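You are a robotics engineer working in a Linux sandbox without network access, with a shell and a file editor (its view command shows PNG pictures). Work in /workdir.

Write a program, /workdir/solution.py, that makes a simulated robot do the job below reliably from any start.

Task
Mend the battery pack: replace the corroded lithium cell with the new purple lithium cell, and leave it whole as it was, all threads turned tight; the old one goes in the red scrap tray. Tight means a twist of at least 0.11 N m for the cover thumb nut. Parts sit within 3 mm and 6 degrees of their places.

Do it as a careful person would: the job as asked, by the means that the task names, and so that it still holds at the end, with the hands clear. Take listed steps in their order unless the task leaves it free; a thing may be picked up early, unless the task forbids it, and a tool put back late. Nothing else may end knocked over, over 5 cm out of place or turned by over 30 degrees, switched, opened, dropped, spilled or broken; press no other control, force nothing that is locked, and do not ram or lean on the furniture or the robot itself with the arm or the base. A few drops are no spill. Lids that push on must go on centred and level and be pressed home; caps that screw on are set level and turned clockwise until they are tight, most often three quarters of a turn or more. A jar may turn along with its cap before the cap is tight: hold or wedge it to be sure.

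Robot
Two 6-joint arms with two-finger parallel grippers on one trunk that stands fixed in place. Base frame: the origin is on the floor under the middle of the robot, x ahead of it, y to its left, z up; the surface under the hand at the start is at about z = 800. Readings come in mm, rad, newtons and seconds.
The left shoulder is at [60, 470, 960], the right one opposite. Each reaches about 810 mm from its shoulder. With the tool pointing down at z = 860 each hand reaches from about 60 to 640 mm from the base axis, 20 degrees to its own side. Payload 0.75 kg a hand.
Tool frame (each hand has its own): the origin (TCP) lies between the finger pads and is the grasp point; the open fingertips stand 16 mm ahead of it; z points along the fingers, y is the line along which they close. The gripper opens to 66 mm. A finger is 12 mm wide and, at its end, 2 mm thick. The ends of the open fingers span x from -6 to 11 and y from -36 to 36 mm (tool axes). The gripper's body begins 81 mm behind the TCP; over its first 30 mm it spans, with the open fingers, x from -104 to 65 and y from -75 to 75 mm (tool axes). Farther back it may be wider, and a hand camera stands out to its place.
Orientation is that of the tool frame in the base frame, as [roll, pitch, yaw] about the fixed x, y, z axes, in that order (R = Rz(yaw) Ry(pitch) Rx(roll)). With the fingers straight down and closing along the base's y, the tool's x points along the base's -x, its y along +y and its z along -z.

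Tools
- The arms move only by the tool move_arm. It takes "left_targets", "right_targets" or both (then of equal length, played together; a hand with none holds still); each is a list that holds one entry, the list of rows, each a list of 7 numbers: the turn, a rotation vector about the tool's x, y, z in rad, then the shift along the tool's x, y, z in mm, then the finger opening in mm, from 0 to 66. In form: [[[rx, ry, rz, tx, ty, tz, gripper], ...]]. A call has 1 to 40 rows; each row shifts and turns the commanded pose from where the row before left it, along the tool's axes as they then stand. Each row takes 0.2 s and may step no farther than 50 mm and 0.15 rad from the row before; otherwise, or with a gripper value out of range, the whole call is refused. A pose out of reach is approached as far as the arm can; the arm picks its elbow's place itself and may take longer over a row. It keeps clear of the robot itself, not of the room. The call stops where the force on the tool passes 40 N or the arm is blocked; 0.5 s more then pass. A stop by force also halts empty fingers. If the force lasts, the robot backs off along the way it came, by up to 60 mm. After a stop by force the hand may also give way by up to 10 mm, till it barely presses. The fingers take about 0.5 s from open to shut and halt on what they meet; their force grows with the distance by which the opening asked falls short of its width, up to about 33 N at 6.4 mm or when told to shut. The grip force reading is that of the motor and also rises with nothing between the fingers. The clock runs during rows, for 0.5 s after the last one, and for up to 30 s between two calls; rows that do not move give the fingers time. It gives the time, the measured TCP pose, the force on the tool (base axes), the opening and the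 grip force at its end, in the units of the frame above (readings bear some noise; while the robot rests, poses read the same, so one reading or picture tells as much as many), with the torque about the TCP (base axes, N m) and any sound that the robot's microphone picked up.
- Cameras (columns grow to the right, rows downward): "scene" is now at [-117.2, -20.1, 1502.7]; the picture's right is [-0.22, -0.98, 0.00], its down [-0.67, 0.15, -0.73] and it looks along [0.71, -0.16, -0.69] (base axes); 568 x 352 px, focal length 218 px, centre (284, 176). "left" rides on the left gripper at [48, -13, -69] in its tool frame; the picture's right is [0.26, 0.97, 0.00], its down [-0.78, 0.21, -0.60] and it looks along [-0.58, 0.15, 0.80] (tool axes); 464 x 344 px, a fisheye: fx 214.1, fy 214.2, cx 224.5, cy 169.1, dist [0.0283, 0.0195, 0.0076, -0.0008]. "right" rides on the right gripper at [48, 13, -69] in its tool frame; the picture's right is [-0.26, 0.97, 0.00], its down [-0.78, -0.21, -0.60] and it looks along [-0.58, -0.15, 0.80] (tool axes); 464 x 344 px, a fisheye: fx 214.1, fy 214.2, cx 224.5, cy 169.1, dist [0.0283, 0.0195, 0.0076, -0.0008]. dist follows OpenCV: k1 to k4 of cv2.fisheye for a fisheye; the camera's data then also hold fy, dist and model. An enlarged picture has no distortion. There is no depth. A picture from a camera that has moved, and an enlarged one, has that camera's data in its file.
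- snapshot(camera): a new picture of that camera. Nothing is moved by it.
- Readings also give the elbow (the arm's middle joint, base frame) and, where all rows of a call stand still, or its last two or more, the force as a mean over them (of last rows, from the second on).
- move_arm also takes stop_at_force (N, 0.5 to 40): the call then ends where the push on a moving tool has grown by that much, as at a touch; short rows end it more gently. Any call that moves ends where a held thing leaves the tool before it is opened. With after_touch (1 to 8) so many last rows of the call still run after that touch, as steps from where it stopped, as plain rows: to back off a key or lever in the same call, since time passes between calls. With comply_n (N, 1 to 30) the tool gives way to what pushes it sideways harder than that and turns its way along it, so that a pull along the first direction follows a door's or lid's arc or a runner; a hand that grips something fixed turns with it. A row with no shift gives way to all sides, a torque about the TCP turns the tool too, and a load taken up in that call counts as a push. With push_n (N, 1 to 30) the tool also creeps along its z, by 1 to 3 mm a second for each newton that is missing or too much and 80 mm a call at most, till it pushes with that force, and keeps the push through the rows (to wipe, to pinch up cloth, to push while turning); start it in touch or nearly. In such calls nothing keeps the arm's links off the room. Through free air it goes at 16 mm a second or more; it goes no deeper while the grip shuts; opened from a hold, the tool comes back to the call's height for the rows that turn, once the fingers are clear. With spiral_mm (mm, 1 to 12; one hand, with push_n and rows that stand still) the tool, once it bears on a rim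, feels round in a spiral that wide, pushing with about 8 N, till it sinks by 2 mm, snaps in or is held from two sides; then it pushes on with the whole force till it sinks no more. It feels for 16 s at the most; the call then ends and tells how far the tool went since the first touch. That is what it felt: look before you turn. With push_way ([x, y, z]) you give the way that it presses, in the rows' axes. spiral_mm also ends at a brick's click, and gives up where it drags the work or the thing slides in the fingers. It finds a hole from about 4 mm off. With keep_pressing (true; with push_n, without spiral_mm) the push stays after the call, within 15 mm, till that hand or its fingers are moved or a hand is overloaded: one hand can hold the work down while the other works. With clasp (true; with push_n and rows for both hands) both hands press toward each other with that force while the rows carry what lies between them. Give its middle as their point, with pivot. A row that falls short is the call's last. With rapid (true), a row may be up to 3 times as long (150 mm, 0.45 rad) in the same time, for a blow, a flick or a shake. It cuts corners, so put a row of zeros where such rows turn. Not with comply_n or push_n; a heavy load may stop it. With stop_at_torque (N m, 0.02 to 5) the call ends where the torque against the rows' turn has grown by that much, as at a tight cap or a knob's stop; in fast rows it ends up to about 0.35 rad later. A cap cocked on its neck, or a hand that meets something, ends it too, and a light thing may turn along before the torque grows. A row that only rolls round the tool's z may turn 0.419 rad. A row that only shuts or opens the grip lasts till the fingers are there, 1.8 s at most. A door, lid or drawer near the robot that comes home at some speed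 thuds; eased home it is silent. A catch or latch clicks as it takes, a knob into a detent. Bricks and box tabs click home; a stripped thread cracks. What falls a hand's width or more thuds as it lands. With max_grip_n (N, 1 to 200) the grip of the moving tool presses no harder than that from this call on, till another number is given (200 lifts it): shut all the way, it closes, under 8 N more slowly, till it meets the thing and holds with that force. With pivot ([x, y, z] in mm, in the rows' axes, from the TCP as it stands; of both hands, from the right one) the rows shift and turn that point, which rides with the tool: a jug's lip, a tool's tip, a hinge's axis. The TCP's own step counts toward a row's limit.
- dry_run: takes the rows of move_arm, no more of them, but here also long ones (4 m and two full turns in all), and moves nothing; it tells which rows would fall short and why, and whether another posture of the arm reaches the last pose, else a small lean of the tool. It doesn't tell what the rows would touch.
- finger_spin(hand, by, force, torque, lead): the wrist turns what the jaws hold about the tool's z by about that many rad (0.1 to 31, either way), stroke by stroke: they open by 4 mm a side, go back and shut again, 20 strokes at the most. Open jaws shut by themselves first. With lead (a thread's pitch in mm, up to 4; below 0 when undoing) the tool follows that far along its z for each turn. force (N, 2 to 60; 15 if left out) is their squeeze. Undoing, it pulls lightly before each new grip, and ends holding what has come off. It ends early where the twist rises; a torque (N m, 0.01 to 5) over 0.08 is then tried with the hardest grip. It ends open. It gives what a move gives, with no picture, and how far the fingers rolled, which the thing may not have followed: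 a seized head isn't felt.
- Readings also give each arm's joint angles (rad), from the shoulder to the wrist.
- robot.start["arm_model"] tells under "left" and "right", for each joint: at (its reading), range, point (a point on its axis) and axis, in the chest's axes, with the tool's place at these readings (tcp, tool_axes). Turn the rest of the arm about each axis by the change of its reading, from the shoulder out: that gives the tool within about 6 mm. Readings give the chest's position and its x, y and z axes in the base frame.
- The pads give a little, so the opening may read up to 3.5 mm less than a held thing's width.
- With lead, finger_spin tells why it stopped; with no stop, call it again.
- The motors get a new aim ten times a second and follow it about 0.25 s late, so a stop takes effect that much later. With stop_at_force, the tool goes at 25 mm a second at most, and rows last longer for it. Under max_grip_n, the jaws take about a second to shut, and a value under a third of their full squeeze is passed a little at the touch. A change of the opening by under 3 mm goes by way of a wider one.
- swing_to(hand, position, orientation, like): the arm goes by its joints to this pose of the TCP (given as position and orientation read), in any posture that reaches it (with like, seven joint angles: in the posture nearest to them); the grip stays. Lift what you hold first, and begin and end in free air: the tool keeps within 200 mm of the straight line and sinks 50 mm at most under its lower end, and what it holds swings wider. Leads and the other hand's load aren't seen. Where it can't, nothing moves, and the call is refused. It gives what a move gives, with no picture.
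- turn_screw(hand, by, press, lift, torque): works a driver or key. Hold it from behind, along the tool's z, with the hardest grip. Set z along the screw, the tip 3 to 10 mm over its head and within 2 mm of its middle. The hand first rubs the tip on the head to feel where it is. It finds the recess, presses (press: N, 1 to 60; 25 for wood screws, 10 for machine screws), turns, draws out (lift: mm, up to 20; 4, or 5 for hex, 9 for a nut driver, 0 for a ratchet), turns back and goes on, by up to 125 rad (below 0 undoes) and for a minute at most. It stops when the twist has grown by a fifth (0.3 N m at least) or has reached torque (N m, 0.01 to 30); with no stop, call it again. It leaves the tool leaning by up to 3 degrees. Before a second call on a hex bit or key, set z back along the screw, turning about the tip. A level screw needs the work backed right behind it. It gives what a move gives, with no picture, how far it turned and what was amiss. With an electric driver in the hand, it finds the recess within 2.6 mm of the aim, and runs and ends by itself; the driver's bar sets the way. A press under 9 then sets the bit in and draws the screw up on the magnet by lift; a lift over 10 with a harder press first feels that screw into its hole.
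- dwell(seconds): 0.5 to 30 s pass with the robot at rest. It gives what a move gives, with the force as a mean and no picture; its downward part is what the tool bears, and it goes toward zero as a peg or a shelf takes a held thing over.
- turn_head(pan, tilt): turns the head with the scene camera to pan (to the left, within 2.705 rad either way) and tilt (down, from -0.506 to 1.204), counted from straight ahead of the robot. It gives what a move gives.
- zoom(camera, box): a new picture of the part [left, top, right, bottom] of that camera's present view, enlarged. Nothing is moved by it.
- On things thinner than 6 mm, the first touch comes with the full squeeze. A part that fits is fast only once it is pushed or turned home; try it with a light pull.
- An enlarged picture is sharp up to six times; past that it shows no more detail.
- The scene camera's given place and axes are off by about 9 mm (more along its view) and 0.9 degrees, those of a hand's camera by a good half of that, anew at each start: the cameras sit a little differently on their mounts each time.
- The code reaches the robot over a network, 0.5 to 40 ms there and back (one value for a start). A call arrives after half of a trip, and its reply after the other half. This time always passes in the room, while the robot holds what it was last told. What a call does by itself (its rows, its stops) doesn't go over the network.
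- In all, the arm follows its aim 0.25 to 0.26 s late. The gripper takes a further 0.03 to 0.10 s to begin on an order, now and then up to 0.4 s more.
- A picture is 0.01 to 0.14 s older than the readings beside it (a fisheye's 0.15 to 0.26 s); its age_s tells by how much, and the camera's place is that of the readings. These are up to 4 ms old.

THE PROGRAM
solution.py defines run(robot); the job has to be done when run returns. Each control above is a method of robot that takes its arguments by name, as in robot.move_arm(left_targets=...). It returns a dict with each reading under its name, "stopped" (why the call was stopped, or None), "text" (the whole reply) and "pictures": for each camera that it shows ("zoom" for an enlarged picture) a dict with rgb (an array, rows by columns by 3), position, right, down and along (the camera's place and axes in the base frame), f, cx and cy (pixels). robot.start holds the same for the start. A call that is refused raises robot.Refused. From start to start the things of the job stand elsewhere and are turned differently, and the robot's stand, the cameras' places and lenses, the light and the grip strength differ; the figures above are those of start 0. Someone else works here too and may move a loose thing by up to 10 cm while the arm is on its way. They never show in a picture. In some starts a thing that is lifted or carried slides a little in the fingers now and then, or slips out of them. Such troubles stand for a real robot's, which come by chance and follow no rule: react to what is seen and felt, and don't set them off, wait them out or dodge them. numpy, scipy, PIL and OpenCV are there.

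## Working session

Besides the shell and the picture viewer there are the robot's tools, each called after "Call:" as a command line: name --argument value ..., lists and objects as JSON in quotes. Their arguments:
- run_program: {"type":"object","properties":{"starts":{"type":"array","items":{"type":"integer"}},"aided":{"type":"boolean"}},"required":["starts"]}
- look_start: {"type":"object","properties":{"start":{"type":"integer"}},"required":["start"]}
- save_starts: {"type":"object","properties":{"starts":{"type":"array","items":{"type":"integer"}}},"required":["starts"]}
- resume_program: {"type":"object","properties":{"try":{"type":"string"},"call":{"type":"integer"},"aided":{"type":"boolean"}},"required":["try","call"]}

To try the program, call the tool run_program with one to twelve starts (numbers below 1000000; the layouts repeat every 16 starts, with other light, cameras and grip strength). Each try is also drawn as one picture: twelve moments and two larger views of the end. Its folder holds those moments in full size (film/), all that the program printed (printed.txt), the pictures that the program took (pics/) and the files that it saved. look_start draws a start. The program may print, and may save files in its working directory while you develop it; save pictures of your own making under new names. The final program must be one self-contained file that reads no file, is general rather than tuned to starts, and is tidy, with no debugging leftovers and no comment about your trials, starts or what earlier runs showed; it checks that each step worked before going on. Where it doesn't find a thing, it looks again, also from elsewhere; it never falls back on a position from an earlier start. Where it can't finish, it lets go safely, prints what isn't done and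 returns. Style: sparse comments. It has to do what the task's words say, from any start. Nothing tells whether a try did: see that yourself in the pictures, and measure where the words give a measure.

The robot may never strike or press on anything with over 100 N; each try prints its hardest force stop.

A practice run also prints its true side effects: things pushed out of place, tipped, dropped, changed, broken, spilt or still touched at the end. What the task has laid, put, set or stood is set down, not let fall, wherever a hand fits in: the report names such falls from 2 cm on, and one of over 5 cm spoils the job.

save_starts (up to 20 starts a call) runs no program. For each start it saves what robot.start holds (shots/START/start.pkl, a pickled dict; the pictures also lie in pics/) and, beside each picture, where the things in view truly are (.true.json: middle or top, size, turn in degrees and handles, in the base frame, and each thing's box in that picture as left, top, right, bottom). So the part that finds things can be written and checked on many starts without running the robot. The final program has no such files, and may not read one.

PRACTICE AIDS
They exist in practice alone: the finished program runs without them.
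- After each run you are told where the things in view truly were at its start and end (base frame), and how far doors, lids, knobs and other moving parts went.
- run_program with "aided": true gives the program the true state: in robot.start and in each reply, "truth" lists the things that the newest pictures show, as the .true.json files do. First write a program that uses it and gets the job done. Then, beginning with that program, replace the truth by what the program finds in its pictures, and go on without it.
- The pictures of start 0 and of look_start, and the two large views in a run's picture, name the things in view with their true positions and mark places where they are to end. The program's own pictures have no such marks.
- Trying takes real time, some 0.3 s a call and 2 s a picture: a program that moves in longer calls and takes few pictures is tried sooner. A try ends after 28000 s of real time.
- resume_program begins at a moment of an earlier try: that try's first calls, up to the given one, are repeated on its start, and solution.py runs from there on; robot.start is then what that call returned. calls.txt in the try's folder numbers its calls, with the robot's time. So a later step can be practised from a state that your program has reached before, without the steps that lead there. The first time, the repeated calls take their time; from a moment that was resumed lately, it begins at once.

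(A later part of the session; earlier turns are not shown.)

```bash
cd /workdir && ls && wc -l src/* devlib.py && cat build.sh && cat src/a_core.py src/b_vision.py
```

```text
__pycache__
ba0.py
base.py
build.sh
d1.py
d2.py
d3.py
d4.py
dev.py
devlib.py
ed.py
fit0.pkl
fit0.py
fit12.pkl
fit14.pkl
fit4.pkl
geo.py
geo2.py
gfit.py
mm.py
mont.py
off.py
old
old_vision.py
pics
runs
shots
solution.py
src
start0
t.py
t1.py
t2.py
t3.py
tab.py
tab2.py
x0.pkl
x1.pkl
  130 src/a_core.py
  206 src/b_vision.py
  138 src/c_shapes.py
  274 src/d_arm.py
   51 src/e_bench.py
  312 src/f_shop.py
  395 src/g_job.py
   52 devlib.py
 1558 total
# usage: build.sh [extra.py] ; dev build
cd /workdir; cat src/[a-g]_*.py devlib.py $1 > solution.py; python3 -m py_compile solution.py
"""Replace the corroded cell of the battery pack."""
import copy
from functools import partial

import cv2
import numpy as np
from scipy.ndimage import map_coordinates, maximum_filter1d
from scipy.spatial.transform import Rotation

UP = np.array([0.0, 0.0, 1.0])
JOINTS = [0, 1, 3, 4, 5, 6]


# ---------------------------------------------------------------- geometry

def rot(vector):
    return cv2.Rodrigues(np.asarray(vector, float))[0]


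def rotvec(matrix):
    return Rotation.from_matrix(matrix).as_rotvec()


def yawed(angle):
    return rot([0, 0, angle])


def unit(v):
    return v / (np.linalg.norm(v, axis=-1, keepdims=True) + 1e-12)


def wrap(angle, period=2 * np.pi):
    return (angle + period / 2) % period - period / 2


def at(xy, z):
    return np.array([xy[0], xy[1], z], float)


def gap(a, b):
    return float(np.hypot(a[0] - b[0], a[1] - b[1]))


def heading(angle):
    return np.array([np.cos(angle), np.sin(angle), 0.0])


def fingers_down(yaw):
    """Tool axes with the fingers straight down; the camera trails behind heading(yaw)."""
    return yawed(yaw) @ np.diag([-1.0, 1.0, -1.0])


class Pose:
    def __init__(self, p=(0, 0, 0), R=None):
        self.p = np.array(p, float)
        self.R = np.eye(3) if R is None else np.array(R, float)

    def __call__(self, points):
        return np.asarray(points, float) @ self.R.T + self.p

    def __mul__(self, other):
        return Pose(self(other.p), self.R @ other.R)

    def inv(self):
        return Pose(-self.p @ self.R, self.R.T)

    def moved(self, shift=(0, 0, 0), turn=(0, 0, 0)):
        return Pose(self.p + shift, rot(turn) @ self.R)

    @property
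    def yaw(self):
        return float(np.arctan2(self.R[1, 0], self.R[0, 0]))

    @property
    def tilt(self):
        return float(np.arccos(np.clip(self.R[2, 2], -1, 1)))


class Chain:
    """Kinematics of one arm."""

    def __init__(self, start, hand):
        model = start['arm_model'][hand]
        chest = Pose(start['chest position'], np.array(start['chest axes']).T)
        self.zero = np.array(model['at'])[JOINTS]
        self.range = np.array(model['range'])[JOINTS]
        self.points = chest(np.array(model['point'])[JOINTS])
        self.axes = unit(np.array(model['axis'])[JOINTS] @ chest.R.T)
        self.tool = chest * Pose(model['tcp'], rot(rotvec(np.array(model['tool_axes']).T)))
        self.shoulder = self.points[1]

    def shifted(self, by):
        chain = copy.copy(self)
        chain.points, chain.tool, chain.shoulder = self.points + by, self.tool.moved(by), self.shoulder + by
        return chain

    def forward(self, q):
        link, axes, points = Pose(), [], []
        for point, axis, angle in zip(self.points, self.axes, q - self.zero):
            axes.append(link.R @ axis)
            points.append(link(point))
            turn = rot(axis * angle)
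            link = link * Pose(point - turn @ point, turn)
        tool, axes = link * self.tool, np.array(axes)
        return tool, np.vstack([np.cross(axes, tool.p - np.array(points)).T, axes.T])

    def inverse(self, pose, q):
        """Joint angles for the pose, followed up from q; None where there are none."""
        for _ in range(40):
            tool, jac = self.forward(q)
            x, y, z = tool.R.T
            twist = np.arctan2(y @ pose.R[:, 0], x @ pose.R[:, 0])
            error = np.r_[(pose.p - tool.p) / 300, np.cross(z, pose.R[:, 2]) + twist * z]
            if np.abs(error).max() < 1e-5:
                return q
            jac[:3] /= 300
            step = np.linalg.solve(jac.T @ jac + 1e-5 * np.eye(6), jac.T @ error)
            q = q + step * min(1.0, 0.3 / np.abs(step[:5]).max(initial=1e-9))
            q[2] = max(q[2], 0.22)
        return None


def solve(residuals, x, spread, soft, rounds=3):
    """Robust Gauss-Newton steps; x is expected within 'spread' of zero."""
    for _ in range(rounds):
        r = residuals(x)
        jac = np.array([residuals(x + 1e-4 * step) - r for step in np.diag(spread)]).T * 1e4
        weighted = jac.T / (soft ** 2 + r ** 2)
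        x = x - spread * np.linalg.solve(weighted @ jac + np.eye(len(x)), weighted @ r + x / spread)
    return x


# ---------------------------------------------------------------- pictures

LAYERS = {
    'orange': lambda r, g, b: r - b,
    'red': lambda r, g, b: r - (g + b) / 2,
    'blue': lambda r, g, b: b - r,
    'purple': lambda r, g, b: (r + b) / 2 - g,
    'dark': lambda r, g, b: -r,
    'brass': lambda r, g, b: 200 * (g - 0.55 * r - 0.45 * b) / (g + 25),
}


def white_of(picture):
    """The bench's colour in a picture that shows much of it."""
    pixels = np.asarray(picture['rgb'], float).reshape(-1, 3)
    low, high = np.percentile(pixels.sum(1), [82, 96])
    return np.median(pixels[(pixels.sum(1) >= low) & (pixels.sum(1) <= high)], axis=0)


class View:
    """A picture, scaled so that the bench reads 200, with its lens and the camera's pose 'eye'."""

    def __init__(self, picture, white=None):
        white = white_of(picture) if white is None else white
        self.rgb = (np.asarray(picture['rgb']) * (200 / white)).astype(np.float32)
        self.focal = np.array([picture['f'], picture.get('fy', picture['f'])], float)
        self.centre = np.array([picture['cx'], picture['cy']], float) - 0.3
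        self.dist = picture['dist'] if picture.get('model') == 'fisheye' else None
        axes = np.array([picture[k] for k in ('right', 'down', 'along')], float).T
        self.eye = Pose(picture['position'], rot(rotvec(axes)))
        self.hidden = np.zeros(self.rgb.shape[:2], np.uint8)
        self.smooth = cv2.GaussianBlur(self.rgb, (0, 0), 0.7)
        self.hsv = np.moveaxis(cv2.cvtColor(self.smooth, cv2.COLOR_RGB2HSV), -1, 0)

    def lens(self, local):
        x, y, z = np.moveaxis(local, -1, 0)
        if self.dist is None:
            scale = 1 / np.maximum(z, 1.0)
        else:
            radius = np.hypot(x, y) + 1e-9
            angle = np.minimum(np.arctan2(radius, z), 1.6)
            scale = angle * np.polyval([*self.dist[::-1], 1], angle ** 2) / radius
        return self.centre + self.focal * np.stack([x * scale, y * scale], -1)

    def pixels(self, points):
        return self.lens((points - self.eye.p) @ self.eye.R)

    def scale(self, point):
        """Pixels a millimetre at this point."""
        return self.focal[0] / np.linalg.norm(point - self.eye.p, axis=-1)

    def inside(self, pixels, margin=1):
        size = np.array(self.rgb.shape[1::-1])
        return ((pixels >= margin) & (pixels <= size - 1 - margin)).all(-1)

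    def box(self, points, margin=0):
        size = np.array(self.rgb.shape[1::-1])
        pixels = np.clip(self.pixels(points), 0, size)
        return np.r_[np.maximum(pixels.min(0) - margin, 0), np.minimum(pixels.max(0) + margin, size)].astype(int)

    def layer(self, name):
        return LAYERS[name.lstrip('-')](*np.moveaxis(self.smooth, -1, 0)) * (-1 if name[0] == '-' else 1)

    def tint(self, low, high, saturation):
        hue, strength, value = self.hsv
        return ((hue - low) % 360 < high - low) & (strength > saturation) & (value > 30)

    def shadow(self, shapes, margin=0):
        """Mask of what these convex shapes (base frame) cover in the picture."""
        mask = np.zeros_like(self.hidden)
        for corners in shapes:
            pixels = np.clip(outline(self, self.eye, corners, 10)[1], -9000, 9000)
            cv2.fillPoly(mask, [np.round(pixels * 4).astype(np.int32)], 1, shift=2)
        return cv2.dilate(mask, np.ones((2 * margin + 1,) * 2, np.uint8))


def sample(image, pixels, order=1):
    return map_coordinates(image, [pixels[..., 1], pixels[..., 0]], order=order, mode='nearest')


def outline(view, eye, corners, spacing=6.0):
    """Points on the outline of a convex shape as seen from 'eye', their pixels and outward normals."""
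    local = (corners - eye.p) @ eye.R
    towards = unit(unit(local).mean(0))
    side = unit(np.cross([0, 1, 0.01], towards))
    flat = local @ np.array([side, np.cross(towards, side)]).T / np.maximum(local @ towards, 1e-3)[:, None]
    first = cv2.convexHull((flat * 1000).astype(np.float32), returnPoints=False).ravel()
    second = np.roll(first, -1)
    seen = view.lens(local)
    lengths = np.clip(np.linalg.norm(seen[second] - seen[first], axis=1), 1e-6, 1500)
    ends = np.cumsum(lengths)
    count = max(16, ends[-1] // spacing)
    marks = np.arange(0.5, count) * ends[-1] / count
    edge = np.searchsorted(ends, marks)
    runs = (local[second] - local[first])[edge]
    mixed = local[second][edge] - runs * ((ends[edge] - marks) / lengths[edge])[:, None]
    pixels = view.lens(mixed)
    along = unit(view.lens(mixed + unit(runs) * 0.1) - pixels)
    return eye(mixed), pixels, np.stack([along[:, 1], -along[:, 0]], -1)


def find_edges(view, layer, pixels, normals, reach, contrast):
    """Along each normal, the place where the layer falls most steeply."""
    steps = np.arange(-reach - 2, reach + 2.01, 0.5)
    values = sample(view.layer(layer), pixels[:, None] + steps[None, :, None] * normals[:, None])
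    fall = values[:, :-8] - values[:, 8:]
    best = fall.argmax(1)
    rows = np.arange(len(best))[:, None]
    window = best[:, None] + np.arange(8)
    slope = np.maximum(values[rows, window] - values[rows, window + 1], 0) ** 2
    shift = (slope * (steps[window] + 0.25)).sum(1) / (slope.sum(1) + 1e-9)
    return pixels + shift[:, None] * normals, fall.max(1) > contrast


class Part:
    """A convex shape whose outline shows in one layer, save where 'screens' hide it."""

    def __init__(self, corners, layer, contrast, screens=(), keep=None, reach=99, spacing=6.0):
        self.corners, self.layer, self.contrast = corners, layer, contrast
        self.screens, self.keep, self.reach, self.spacing = screens, keep, reach, spacing


class Trace:
    """The edges found in a view within 'reach' mm of the outline of a body at this pose."""

    def __init__(self, view, parts, pose, reach, hidden=True):
        self.view, self.expected = view, 0
        rows = []
        for part in parts:
            points, pixels, normals = outline(view, pose.inv() * view.eye, part.corners, part.spacing)
            scale = view.scale(pose(points))
            span = np.clip(min(reach, part.reach) * np.median(scale), 2, 40)
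            mask = view.shadow([pose(s) for s in part.screens], 2) | view.hidden * hidden
            found, good = find_edges(view, part.layer, pixels, normals, span, part.contrast)
            due = view.inside(pixels, 2) & (sample(mask, pixels, 0) == 0)
            if part.keep:
                due &= part.keep(points)
            self.expected += due.sum()
            good &= due & view.inside(found, 2) & (sample(mask, found, 0) == 0)
            rows.append(np.hstack([points, found, normals / np.maximum(scale / 2.5, 1)[:, None]])[good])
        self.points, self.found, self.normals = np.hsplit(np.vstack(rows), [3, 5])

    def misses(self, eye):
        """Distances from the edges, in pixels of at least 0.4 mm, for a camera at 'eye' in the body's frame."""
        return ((self.view.lens((self.points - eye.p) @ eye.R) - self.found) * self.normals).sum(1)


def fit(views, parts, pose, spread, reaches=(7, 3.5, 2, 1.2)):
    """The pose at which the outlines match best, and the share of them that do.

    'spread' is how far off the given pose may be: along its x, y, z and about them."""
    def shifted(x):
        return pose * Pose(x[:3], rot(x[3:]))

    def misses(x):
        back = shifted(x).inv()
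        return np.concatenate([t.misses(back * t.view.eye) for t in traces])

    x = np.zeros(6)
    for reach in reaches:
        traces = [Trace(view, parts, shifted(x), reach) for view in views]
        x = solve(misses, x, np.array(spread, float), reach * 0.6)
    return shifted(x), (np.abs(misses(x)) < 1.5).sum() / max(12, sum(t.expected for t in traces))


def match(view, mask, hull, places, turns):
    """For each place and turn of a shape: the share of the mask just inside its outline less that outside."""
    corners = places[:, None] + np.einsum('nij,kj->nki', turns, hull)
    compass = np.array([heading(a)[:2] for a in np.arange(12) * np.pi / 6])
    rim = np.take_along_axis(corners, (view.pixels(corners) @ compass.T).argmax(1)[..., None], 1)
    run = np.roll(rim, -1, 1) - rim
    marks = view.pixels(rim[:, :, None] + run[:, :, None] * np.array([1, 3, 5])[:, None] / 6)
    along = marks[:, :, 2:] - marks[:, :, :1]
    out = unit(along[..., ::-1] * [1, -1]) * np.maximum(3 * view.scale(places), 1.5)[:, None, None, None]
    inner, outer = marks - out, marks + out
    core = (marks + marks.mean((1, 2), keepdims=True)) / 2
    length = np.linalg.norm(along, axis=-1) * np.ones(3)
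    image = np.where(view.hidden, np.nan, cv2.GaussianBlur(mask.astype(np.float32), (0, 0), 1.0))
    gain = 0.7 * sample(image, inner, 0) + 0.3 * sample(image, core, 0) - sample(image, outer, 0)
    weight = length * (view.inside(inner) & view.inside(outer) & np.isfinite(gain))
    whole = length.sum((1, 2)) + 1e-9
    return (np.nan_to_num(gain) * weight).sum((1, 2)) / np.maximum(weight.sum((1, 2)), 0.5 * whole)


def search(view, mask, hull, pose, radius, swing=0.0, step=4.0):
    """The best match for a shape within 'radius' of this pose and within 'swing' of its yaw."""
    ticks = np.arange(-(radius // step), radius // step + 1) * step
    shifts = np.stack(np.meshgrid(ticks, ticks, [0.0]), -1).reshape(-1, 3)
    centres = view.pixels(pose(hull).mean(0) + shifts)
    size = int(0.5 * np.ptp(hull, axis=0).min() * view.scale(pose.p)) + 2
    filled = sample(cv2.blur((mask | (view.hidden > 0)).astype(np.float32), (size, size)), centres, 0)
    near = sample(cv2.blur(mask.astype(np.float32), (3 * size, 3 * size)), centres, 0)
    shifts = shifts[(filled > 0.25) & (near > 0.05) & view.inside(centres, -size)]
    if not len(shifts):
        return pose, 0.0
    lever = np.linalg.norm(hull[:, :2] if pose.tilt < 0.5 else hull, axis=1).max()
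    angles = np.linspace(-swing, swing, 2 * int(np.ceil(swing * lever / step / 1.5)) + 1)
    best, found = -1.0, pose
    for angle in angles:
        turns = np.broadcast_to(yawed(angle) @ pose.R, (len(shifts), 3, 3))
        scores = match(view, mask, hull, pose.p + shifts, turns) - np.linalg.norm(shifts, axis=1) / 4000
        if scores.max() > best:
            best, found = scores.max(), pose.moved(shifts[scores.argmax()], UP * angle)
    return found, best
```

```bash
cd /workdir && cat src/c_shapes.py src/d_arm.py
```

```text
# ---------------------------------------------------------------- the things, in mm

def block(length, width, low, high):
    return np.array([[x * length / 2, y * width / 2, z] for x in (1, -1) for y in (1, -1) for z in (low, high)])


def rounded_box(length, width, low, high, radius, domed=True):
    corners = []
    for sx, sy in ((1, 1), (-1, 1), (-1, -1), (1, -1)):
        middle = np.array([sx * (length / 2 - radius), sy * (width / 2 - radius), 0])
        for angle in np.linspace(0, np.pi / 2, 4):
            out = heading(angle) * [sx, sy, 0] * radius
            corners.append(middle + out + UP * low)
            for rise in np.linspace(0, np.pi / 2, 5) if domed else [0]:
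                corners.append(middle + out * np.cos(rise) + UP * (high - radius * (domed - np.sin(rise))))
    return np.unique(np.round(corners, 4), axis=0)


def drum(x, radius, *heights, sides=32):
    return np.array([heading(a) * radius + [x, 0, z] for a in np.arange(sides) * 2 * np.pi / sides for z in heights])


def finger(side, opening, length=30):
    y = opening / 2 + 0.1
    tip = [[x, y + t, TIP] for x in (8.39, -1.24) for t in (0, 1.62)]
    back = TIP - length
    root = [[8.39 + 0.2 * length, y, back], [-1.24 - 0.35 * length, y, back],
            [8.39 + 0.2 * length, y + 1.62 + 0.43 * length, back],
            [-1.24 - 0.2 * length, y + 1.62 + 0.43 * length, back]]
    return np.array(tip + root) * [1, side, 1]


def hand_points(opening):
    """Points on the fingers, and on the camera and the gripper's body."""
    fingers = [finger(side, opening, length) for side in (1, -1) for length in (20, 45, 70)]
    camera = np.mgrid[28:73:22, -36:37:18, -85:-49:35].reshape(3, -1).T
    body = np.mgrid[-104:66:21, -75:76:25, -111:-80:30].reshape(3, -1).T
    return np.vstack(fingers), np.vstack([camera, body])


def orange(view):
    return view.tint(20, 41, 0.5)


def brass(view):
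    return view.tint(36, 62, 0.35)


def red(view):
    return view.tint(-12, 12, 0.45)


def blue(view):
    return view.tint(205, 240, 0.45)


def purple(view):
    return view.tint(255, 300, 0.22)


def corroded(view):
    return view.tint(10, 32, 0.45) | view.tint(60, 130, 0.08)


def dark(view):
    return (view.hsv[2] < 95) | blue(view) | purple(view) | corroded(view)


class Kind:
    """What a thing looks like and how it is held. Its frame lies in the middle of its foot.

    'body' is the room it takes, 'hull' the part of it that has the colour, 'tips' the height
    of the fingertips in a grip from above and 'width' what they close on."""

    def __init__(self, body, colour, parts, hull=None, held=None, tips=0.0, width=0.0):
        self.body, self.colour, self.parts, self.tips, self.width = body, colour, parts, tips, width
        self.hull = body if hull is None else hull
        self.held = held or parts
        self.size = np.ptp(body, axis=0)
        self.round = self.size[0] < 20
        self.points = np.mgrid[-0.5:0.5:9j, -0.5:0.5:4j, 0:1:3j].reshape(3, -1).T * self.size


BENCH = 800.0
TIP = 16.0
STUD = 47.0
PITCH = 24.0
CELL_FOOT, COVER_FOOT, BOARD_FOOT, COVER_TOP, STUD_TOP = 6.0, 42.0, 71.0, 89.0, 98.0

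SHELL = rounded_box(122, 45.9, 43, COVER_TOP, 2.08)
BASE = rounded_box(121.4, 45.5, 2, 42.5, 1.5)
PLATE = block(108, 32, 1, 2)
CAN = block(27, 17, 2, 15)
STUDS = [drum(x, 3, 42, STUD_TOP + 1, sides=8) for x in (STUD, -STUD)]
NUTS = [drum(x, 10, COVER_TOP, 110, sides=12) for x in (STUD, -STUD)]
CELLS = [drum(x, 10, 42, 72, sides=12) for x in (PITCH, 0, -PITCH)]
SHELL_PART = Part(SHELL, 'orange', 30, NUTS)
BOARD_PART = Part(PLATE, 'blue', 25, [CAN])
STUD_PART = Part(np.vstack([drum(0, 2, -9, -2.5), drum(0, 1.2, 0)]), 'blue', 25,
                 keep=lambda p: p[:, 2] > -4, spacing=2)

PACK = Kind(block(122, 46, 0, 100), orange,
            [SHELL_PART, Part(BASE, 'dark', 15, [SHELL], lambda p: p[:, 2] < 38, reach=2)],
            block(122, 46, COVER_FOOT, COVER_TOP), [SHELL_PART], tips=58, width=46)
BOARDED = Kind(block(122, 46, 0, STUD_TOP), dark,
               [Part(PLATE + UP * BOARD_FOOT, 'blue', 25, [CAN + UP * BOARD_FOOT] + STUDS),
                Part(BASE, 'dark', 25, [block(110, 34, 70, 75)] + CELLS + STUDS)],
               np.vstack([block(122, 46, 0, 42), block(108, 32, 73, 73)[::2]]))
BARE = Kind(block(122, 46, 0, STUD_TOP), dark, [Part(BASE, 'dark', 25, CELLS + STUDS)], block(122, 46, 0, 42))
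COVER = Kind(block(122, 46, 0, 47), orange, [Part(SHELL - UP * COVER_FOOT, 'orange', 30)],
             held=[Part(SHELL - UP * COVER_FOOT, 'orange', 30)]
             + [Part(drum(x, 2.5, 47), '-orange', 25, reach=2, spacing=2) for x in (STUD, -STUD)],
             tips=22, width=46)
BOARD = Kind(block(108, 32, 0, 14), blue, [BOARD_PART], PLATE,
             [BOARD_PART] + [Part(drum(x, 2.5, 2), '-blue', 20, reach=2, spacing=2) for x in (STUD, -STUD)],
             tips=5, width=16)
NUT = Kind(drum(0, 9, 0, 11, sides=8), brass,
           [Part(drum(0, 8.9, 0.5, 10.5), 'orange', 20, keep=lambda p: p[:, 2] > 6, spacing=4),
            Part(drum(0, 2.23, 11), '-orange', 20, reach=2, spacing=2)],
           held=[Part(drum(0, 8.9, 10.5), 'brass', 8, keep=lambda p: p[:, 0] > -2),
                 Part(drum(0, 2.23, 11), '-brass', 8, reach=2, spacing=2)], tips=2, width=17)
TERMINAL_PART = Part(drum(0, 5.55, 64.3), '-purple', 10, reach=3, spacing=3)
CELL = Kind(drum(0, 9, 0, 65, sides=8), purple, [Part(drum(0, 9, 0.3, 64), 'purple', 6, spacing=4), TERMINAL_PART],
            held=[Part(drum(0, 9, 0.3, 64), 'purple', 6, keep=lambda p: abs(p[:, 2] - 47) > 15, spacing=4),
                  TERMINAL_PART], tips=45, width=18)
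OLD_CELL = Kind(CELL.body, corroded, [Part(drum(0, 5.3, 65), 'red', 20, spacing=2)], tips=45, width=18)
TRAY = Kind(block(100, 85, 0, 25), red,
            [Part(np.vstack([rounded_box(99.7, 84.7, 23, 24, 8, False), rounded_box(92, 77, 1, 1, 8, False)]), 'red', 25)])


class Thing:
    """A loose thing. While it is 'fitted', it sits at 'seat' in the pack; 'grip' is its pose in a hand."""

    def __init__(self, name, kind, seat=None):
        self.name, self.kind, self.seat = name, kind, seat
        self.pose, self.grip, self.fitted = None, None, seat is not None


# ---------------------------------------------------------------- the arms

class Failed(Exception):
    """A step did not work; it may on another attempt."""


class Dropped(Failed):
    """What the hand held has left it."""


class Arm:
    """One arm. Poses and joint angles are true ones: the readings with the calibration applied."""

    SLACK = np.array([3, 15, 5, 4, 5, 3]) * 1e-3
    SAG = np.array([0, 42, 24, 0, 0, 0]) * 1e-6
    GIVE = np.array([0, 7.5, 4.3, 0, 0, 0]) * 1e-6
    ROLL = 2.85

    def __init__(self, robot, hand):
        self.robot, self.hand = robot, hand
        self.side = 1 if hand == 'left' else -1
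        self.chain = self.model = Chain(robot.start, hand)
        self.offsets, self.trim = np.zeros(6), np.zeros(6)
        self.load, self.calibrated = None, False
        self.take(robot.start)
        self.aim, self.asked = self.reading, 66.0
        self.white = white_of(robot.start['pictures'][hand])
        self.wide = View(robot.start['pictures'][hand])
        self.mount = self.reading.inv() * self.wide.eye

    def take(self, reply):
        def get(name):
            return np.array(reply[f'{self.hand}_{name}'], float)
        self.reading = Pose(get('position'), Rotation.from_euler('xyz', get('orientation')).as_matrix())
        rough = get('joint angles')[JOINTS]
        fine = self.model.inverse(self.reading, rough)
        self.read = rough if fine is None else fine
        self.opening, self.force, self.torque = float(get('opening')), get('ft_force'), get('wrist_torque')
        self.stopped = reply.get('stopped')
        if self.stopped:
            self.aim = self.reading
        if self.load and self.opening < self.load.kind.width - 5:
            raise Dropped(f'{self.load.name} left the fingers')

    @property
    def q(self):
        return self.read + self.offsets

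    @property
    def pose(self):
        return self.chain.forward(self.q)[0]

    def reach(self, pose, roll=None):
        """Joint angles for a pose, or None. With 'roll', the wrist takes that angle instead."""
        if np.linalg.norm(pose([0, 0, -200]) - self.chain.shoulder) > 612:
            return None
        q = self.chain.inverse(pose, self.q)
        if q is None:
            return None
        q[5] = (wrap(q[5] - self.offsets[5]) if roll is None else roll) + self.offsets[5]
        inside = (np.abs(q - self.offsets - self.chain.range.mean(1)) < np.ptp(self.chain.range, axis=1) / 2 - 0.06)
        return q if inside.all() and q[4] > 0.25 else None

    def joints(self, pose, roll=None):
        q = self.reach(pose, roll)
        if q is None:
            raise Failed('a place is out of reach')
        return q

    def outward(self, place):
        return unit(at(place, 0) - at(self.chain.shoulder, 0))

    def stretch(self, places):
        """How far these places lie beyond the reach of the upright hand."""
        return np.linalg.norm(places[..., :2] - self.chain.shoulder[:2], axis=-1) - 570

    def upright(self, place):
        out = self.outward(place)
        return Pose(place, fingers_down(np.arctan2(out[1], out[0])))

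    def facing(self, target, distance):
        """A pose that points at the target from this far, leaning no more than it must."""
        for lean in np.arange(0, 1.1, 0.08):
            pose = self.upright(target) * Pose(R=rot([0, -lean, 0])) * Pose(-UP * distance)
            if self.reach(pose.moved(UP * 15 + self.outward(target) * 8), 0.0) is not None:
                return pose
        raise Failed('a place is too far off to look at')

    def order(self, q, way=0.0, push=0.0):
        """The pose to command so that soft, sticking joints going this way end at q."""
        lever = self.chain.forward(q)[1][2]
        lead = self.SLACK * way + (self.SAG - self.GIVE * push) * lever
        return self.model.forward(q - self.offsets + self.trim + lead)[0]

    def send(self, rows, **options):
        self.take(self.robot.move_arm(**{self.hand + '_targets': [rows]}, **options))

    def follow(self, orders, **options):
        rows = []
        for order in orders:
            step = self.aim.inv() * order
            turn = rotvec(step.R)
            count = int(max(np.linalg.norm(step.p) / 45, np.linalg.norm(turn) / 0.145)) + 1
            for k in range(count):
                shift = rot(turn * k / count).T @ step.p / count
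                rows.append([*map(float, turn / count), *map(float, shift), self.asked])
            self.aim = order
        for first in range(0, len(rows), 40):
            self.send(rows[first:first + 40], **options)
            if self.stopped:
                break

    def line(self, goal, step):
        """Poses and wrist angles on the straight way to these joint angles."""
        start = self.q
        a, b = (self.chain.forward(np.r_[q[:5], 0])[0] for q in (start, goal))
        turn = rotvec(b.R @ a.R.T)
        whole = np.linalg.norm(turn) + abs(goal[5] - start[5])
        shares = np.linspace(0, 1, int(max(np.linalg.norm(b.p - a.p) / step, whole / 0.13)) + 2)
        rolls = start[5] + (goal[5] - start[5]) * shares
        return [(a.moved((b.p - a.p) * share, turn * share) * Pose(R=yawed(-roll * self.side)), roll)
                for share, roll in zip(shares, rolls)]

    def go(self, line, **options):
        path = [self.q]
        for pose, roll in line:
            nearer = (pose.moved(-self.outward(pose.p) * back) for back in (0, 3, 8, 16, 32, 64))
            q = next((q for q in (self.chain.inverse(p, path[-1]) for p in nearer) if q is not None), path[-1])
            path.append(np.r_[q[:5], roll])
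        ways = np.clip(np.diff(path, axis=0) * min(len(line), 6) / 0.004, -1, 1)
        self.follow([self.order(q, way) for q, way in zip(path[1:], ways)], **options)

    def glide(self, goal, step=25.0, **options):
        """Goes in a straight line to a pose or to joint angles."""
        self.go(self.line(self.joints(goal) if isinstance(goal, Pose) else goal, step)[1:], **options)

    def lift(self, by, step=25.0, **options):
        heights = np.linspace(0, by, int(abs(by) / step) + 2)[1:]
        self.go([(self.pose.moved(UP * z), self.q[5]) for z in heights], **options)

    def swing(self, order):
        angles = Rotation.from_matrix(order.R).as_euler('xyz')
        try:
            reply = self.robot.swing_to(hand=self.hand, position=order.p.tolist(), orientation=angles.tolist(),
                                        like=np.insert(self.read, 2, 0).tolist())
        except self.robot.Refused:
            log('REFUSED swing')  #dev
            self.follow([order])
        else:
            self.aim = order
            self.take(reply)

    def run_up(self, q):
        """The change of the joints from which they come down on q, each from one side."""
        jac = self.chain.forward(q)[1]
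        back = np.linalg.solve(jac, np.r_[UP * 8, np.zeros(3)])
        back[[0, 3, 5]] = 0.005, -0.012 * np.sign(jac[:2, 0] @ jac[:2, 3]), 0.01
        return back

    def sink(self, q):
        self.swing(self.order(q, -np.sign(self.run_up(q))))

    def settle(self, goal, tolerance=0.5, tries=6):
        """Comes down on a pose till it is met; gives the miss."""
        q = self.joints(goal) if isinstance(goal, Pose) else goal
        goal, back, trim = self.chain.forward(q)[0], self.run_up(q), self.trim
        for attempt in range(tries):
            self.swing(self.order(q + back + np.sign(back) * 0.004, np.sign(back)))
            self.sink(q)
            miss = goal.p - self.pose.p
            if np.linalg.norm(miss) > 9 or attempt and miss[2] < -2:
                self.trim = trim
                break
            self.trim = self.trim + np.clip(q - self.q, -0.02, 0.02) * (0.9 if attempt == 0 else 0.6)
            if np.hypot(*miss[:2]) < tolerance and abs(miss[2]) < 1 + tolerance:
                break
        return miss

    def press(self, force):
        """Holds the place, bearing down with about this force."""
        self.follow([self.order(self.q, 0.0, force)])

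    def roll(self, by, step=0.41, **options):
        """Turns the wrist alone; positive is clockwise seen from above."""
        count = int(abs(by) / step) + 1
        self.aim = self.aim * Pose(R=yawed(by))
        self.send([[0, 0, float(by / count), 0, 0, 0, self.asked]] * count + self.pause(1 + (step * count > 0.5)), **options)

    def twist(self):
        """The clockwise torque of the wrist, as a mean of readings."""
        readings = [self.torque[2]]
        for _ in range(2):
            self.send(self.pause(1))
            readings.append(self.torque[2])
        return float(np.mean(readings))

    def pause(self, count):
        return [[0, 0, 0, 0, 0, 0, self.asked]] * count

    def roll_to(self, angle, **options):
        self.roll((self.read[5] - angle) * self.side, **options)

    def jaws(self, opening, **options):
        self.asked = float(opening)
        self.send(self.pause(1), **options)
        return self.opening

    def look(self, points=None, margin=14):
        """A picture from the hand's camera, enlarged round these points if any are given."""
        for _ in range(4):
            before = self.read
            self.send(self.pause(1))
            if np.abs(self.read - before).max() < 0.004:
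                break
        self.wide.eye = self.pose * self.mount
        picture = None
        if points is not None:
            box = self.wide.box(points, margin)
            if (box[2:] - box[:2]).max() < 300:
                picture = self.robot.zoom(camera=self.hand, box=box.tolist())['pictures']['zoom']
        view = View(picture or self.robot.snapshot(camera=self.hand)['pictures'][self.hand], self.white)
        view.read, view.opening = self.read, self.opening
        self.place_view(view)
        return view

    def place_view(self, view):
        view.tool = self.chain.forward(view.read + self.offsets)[0]
        view.eye = view.tool * self.mount
        view.hidden = view.shadow([view.tool(finger(side, view.opening, 70)) for side in (1, -1)], 4)

    def calibrate(self, views, kind, guess):
        """Finds the joints' offsets and the camera's mount from views of one thing; gives its pose.

        The arm is then placed so that it finds the thing where the scene camera does."""
        spread = np.r_[0.02, 0.02, 0.02, 0.06, 0.06, 0.08, [5.0] * 3, [0.01] * 3, 30, 30, 1, 0.2]
        mount, x = self.mount, np.zeros(16)

        def unpack(x):
            return x[:6], mount.moved(x[6:9], x[9:12]), guess.moved(x[12:15], UP * x[15])

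        def misses(x):
            offsets, camera, pose = unpack(x)
            back = pose.inv()
            return np.concatenate([t.misses(back * self.chain.forward(t.view.read + offsets)[0] * camera)
                                   for t in on_thing] + [t.misses(camera) for t in on_fingers])

        for reach in (18, 11, 5, 2.5, 1.3):
            on_thing, on_fingers = [], []
            for view in views:
                pose = unpack(x)[2]
                if reach == 18:
                    pose = search(view, kind.colour(view), kind.hull, pose, 60, 0.3)[0]
                on_thing.append(Trace(view, kind.parts[:1 if reach > 3 else 2], pose, min(reach, 12)))
                tips = [Part(finger(side, view.opening), 'dark', 30, keep=lambda p: p[:, 2] > -8) for side in (1, -1)]
                on_fingers.append(Trace(view, tips, view.tool, reach, hidden=False))
            if reach == 18:
                x = solve(misses, x, spread, 40)
            x = solve(misses, x, spread, reach * 0.55)
            self.offsets, self.mount, pose = unpack(x)
            for view in views:
                self.place_view(view)
        self.last_fit = x, misses(x), on_thing, on_fingers  #dev
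        self.calibrated = all(sum((np.abs(t.misses(eye(t))) < 1.2).sum() for t in traces)
                              > 0.4 * sum(t.expected for t in traces)
                              for traces, eye in ((on_thing, lambda t: pose.inv() * t.view.eye),
                                                  (on_fingers, lambda t: self.mount)))
        if not self.calibrated:
            self.offsets, self.mount = np.zeros(6), mount
            raise Failed('the hand camera did not show what was expected')
        shift = at(guess.p - pose.p, 0)
        self.chain = self.chain.shifted(shift)
        return pose.moved(shift)
```

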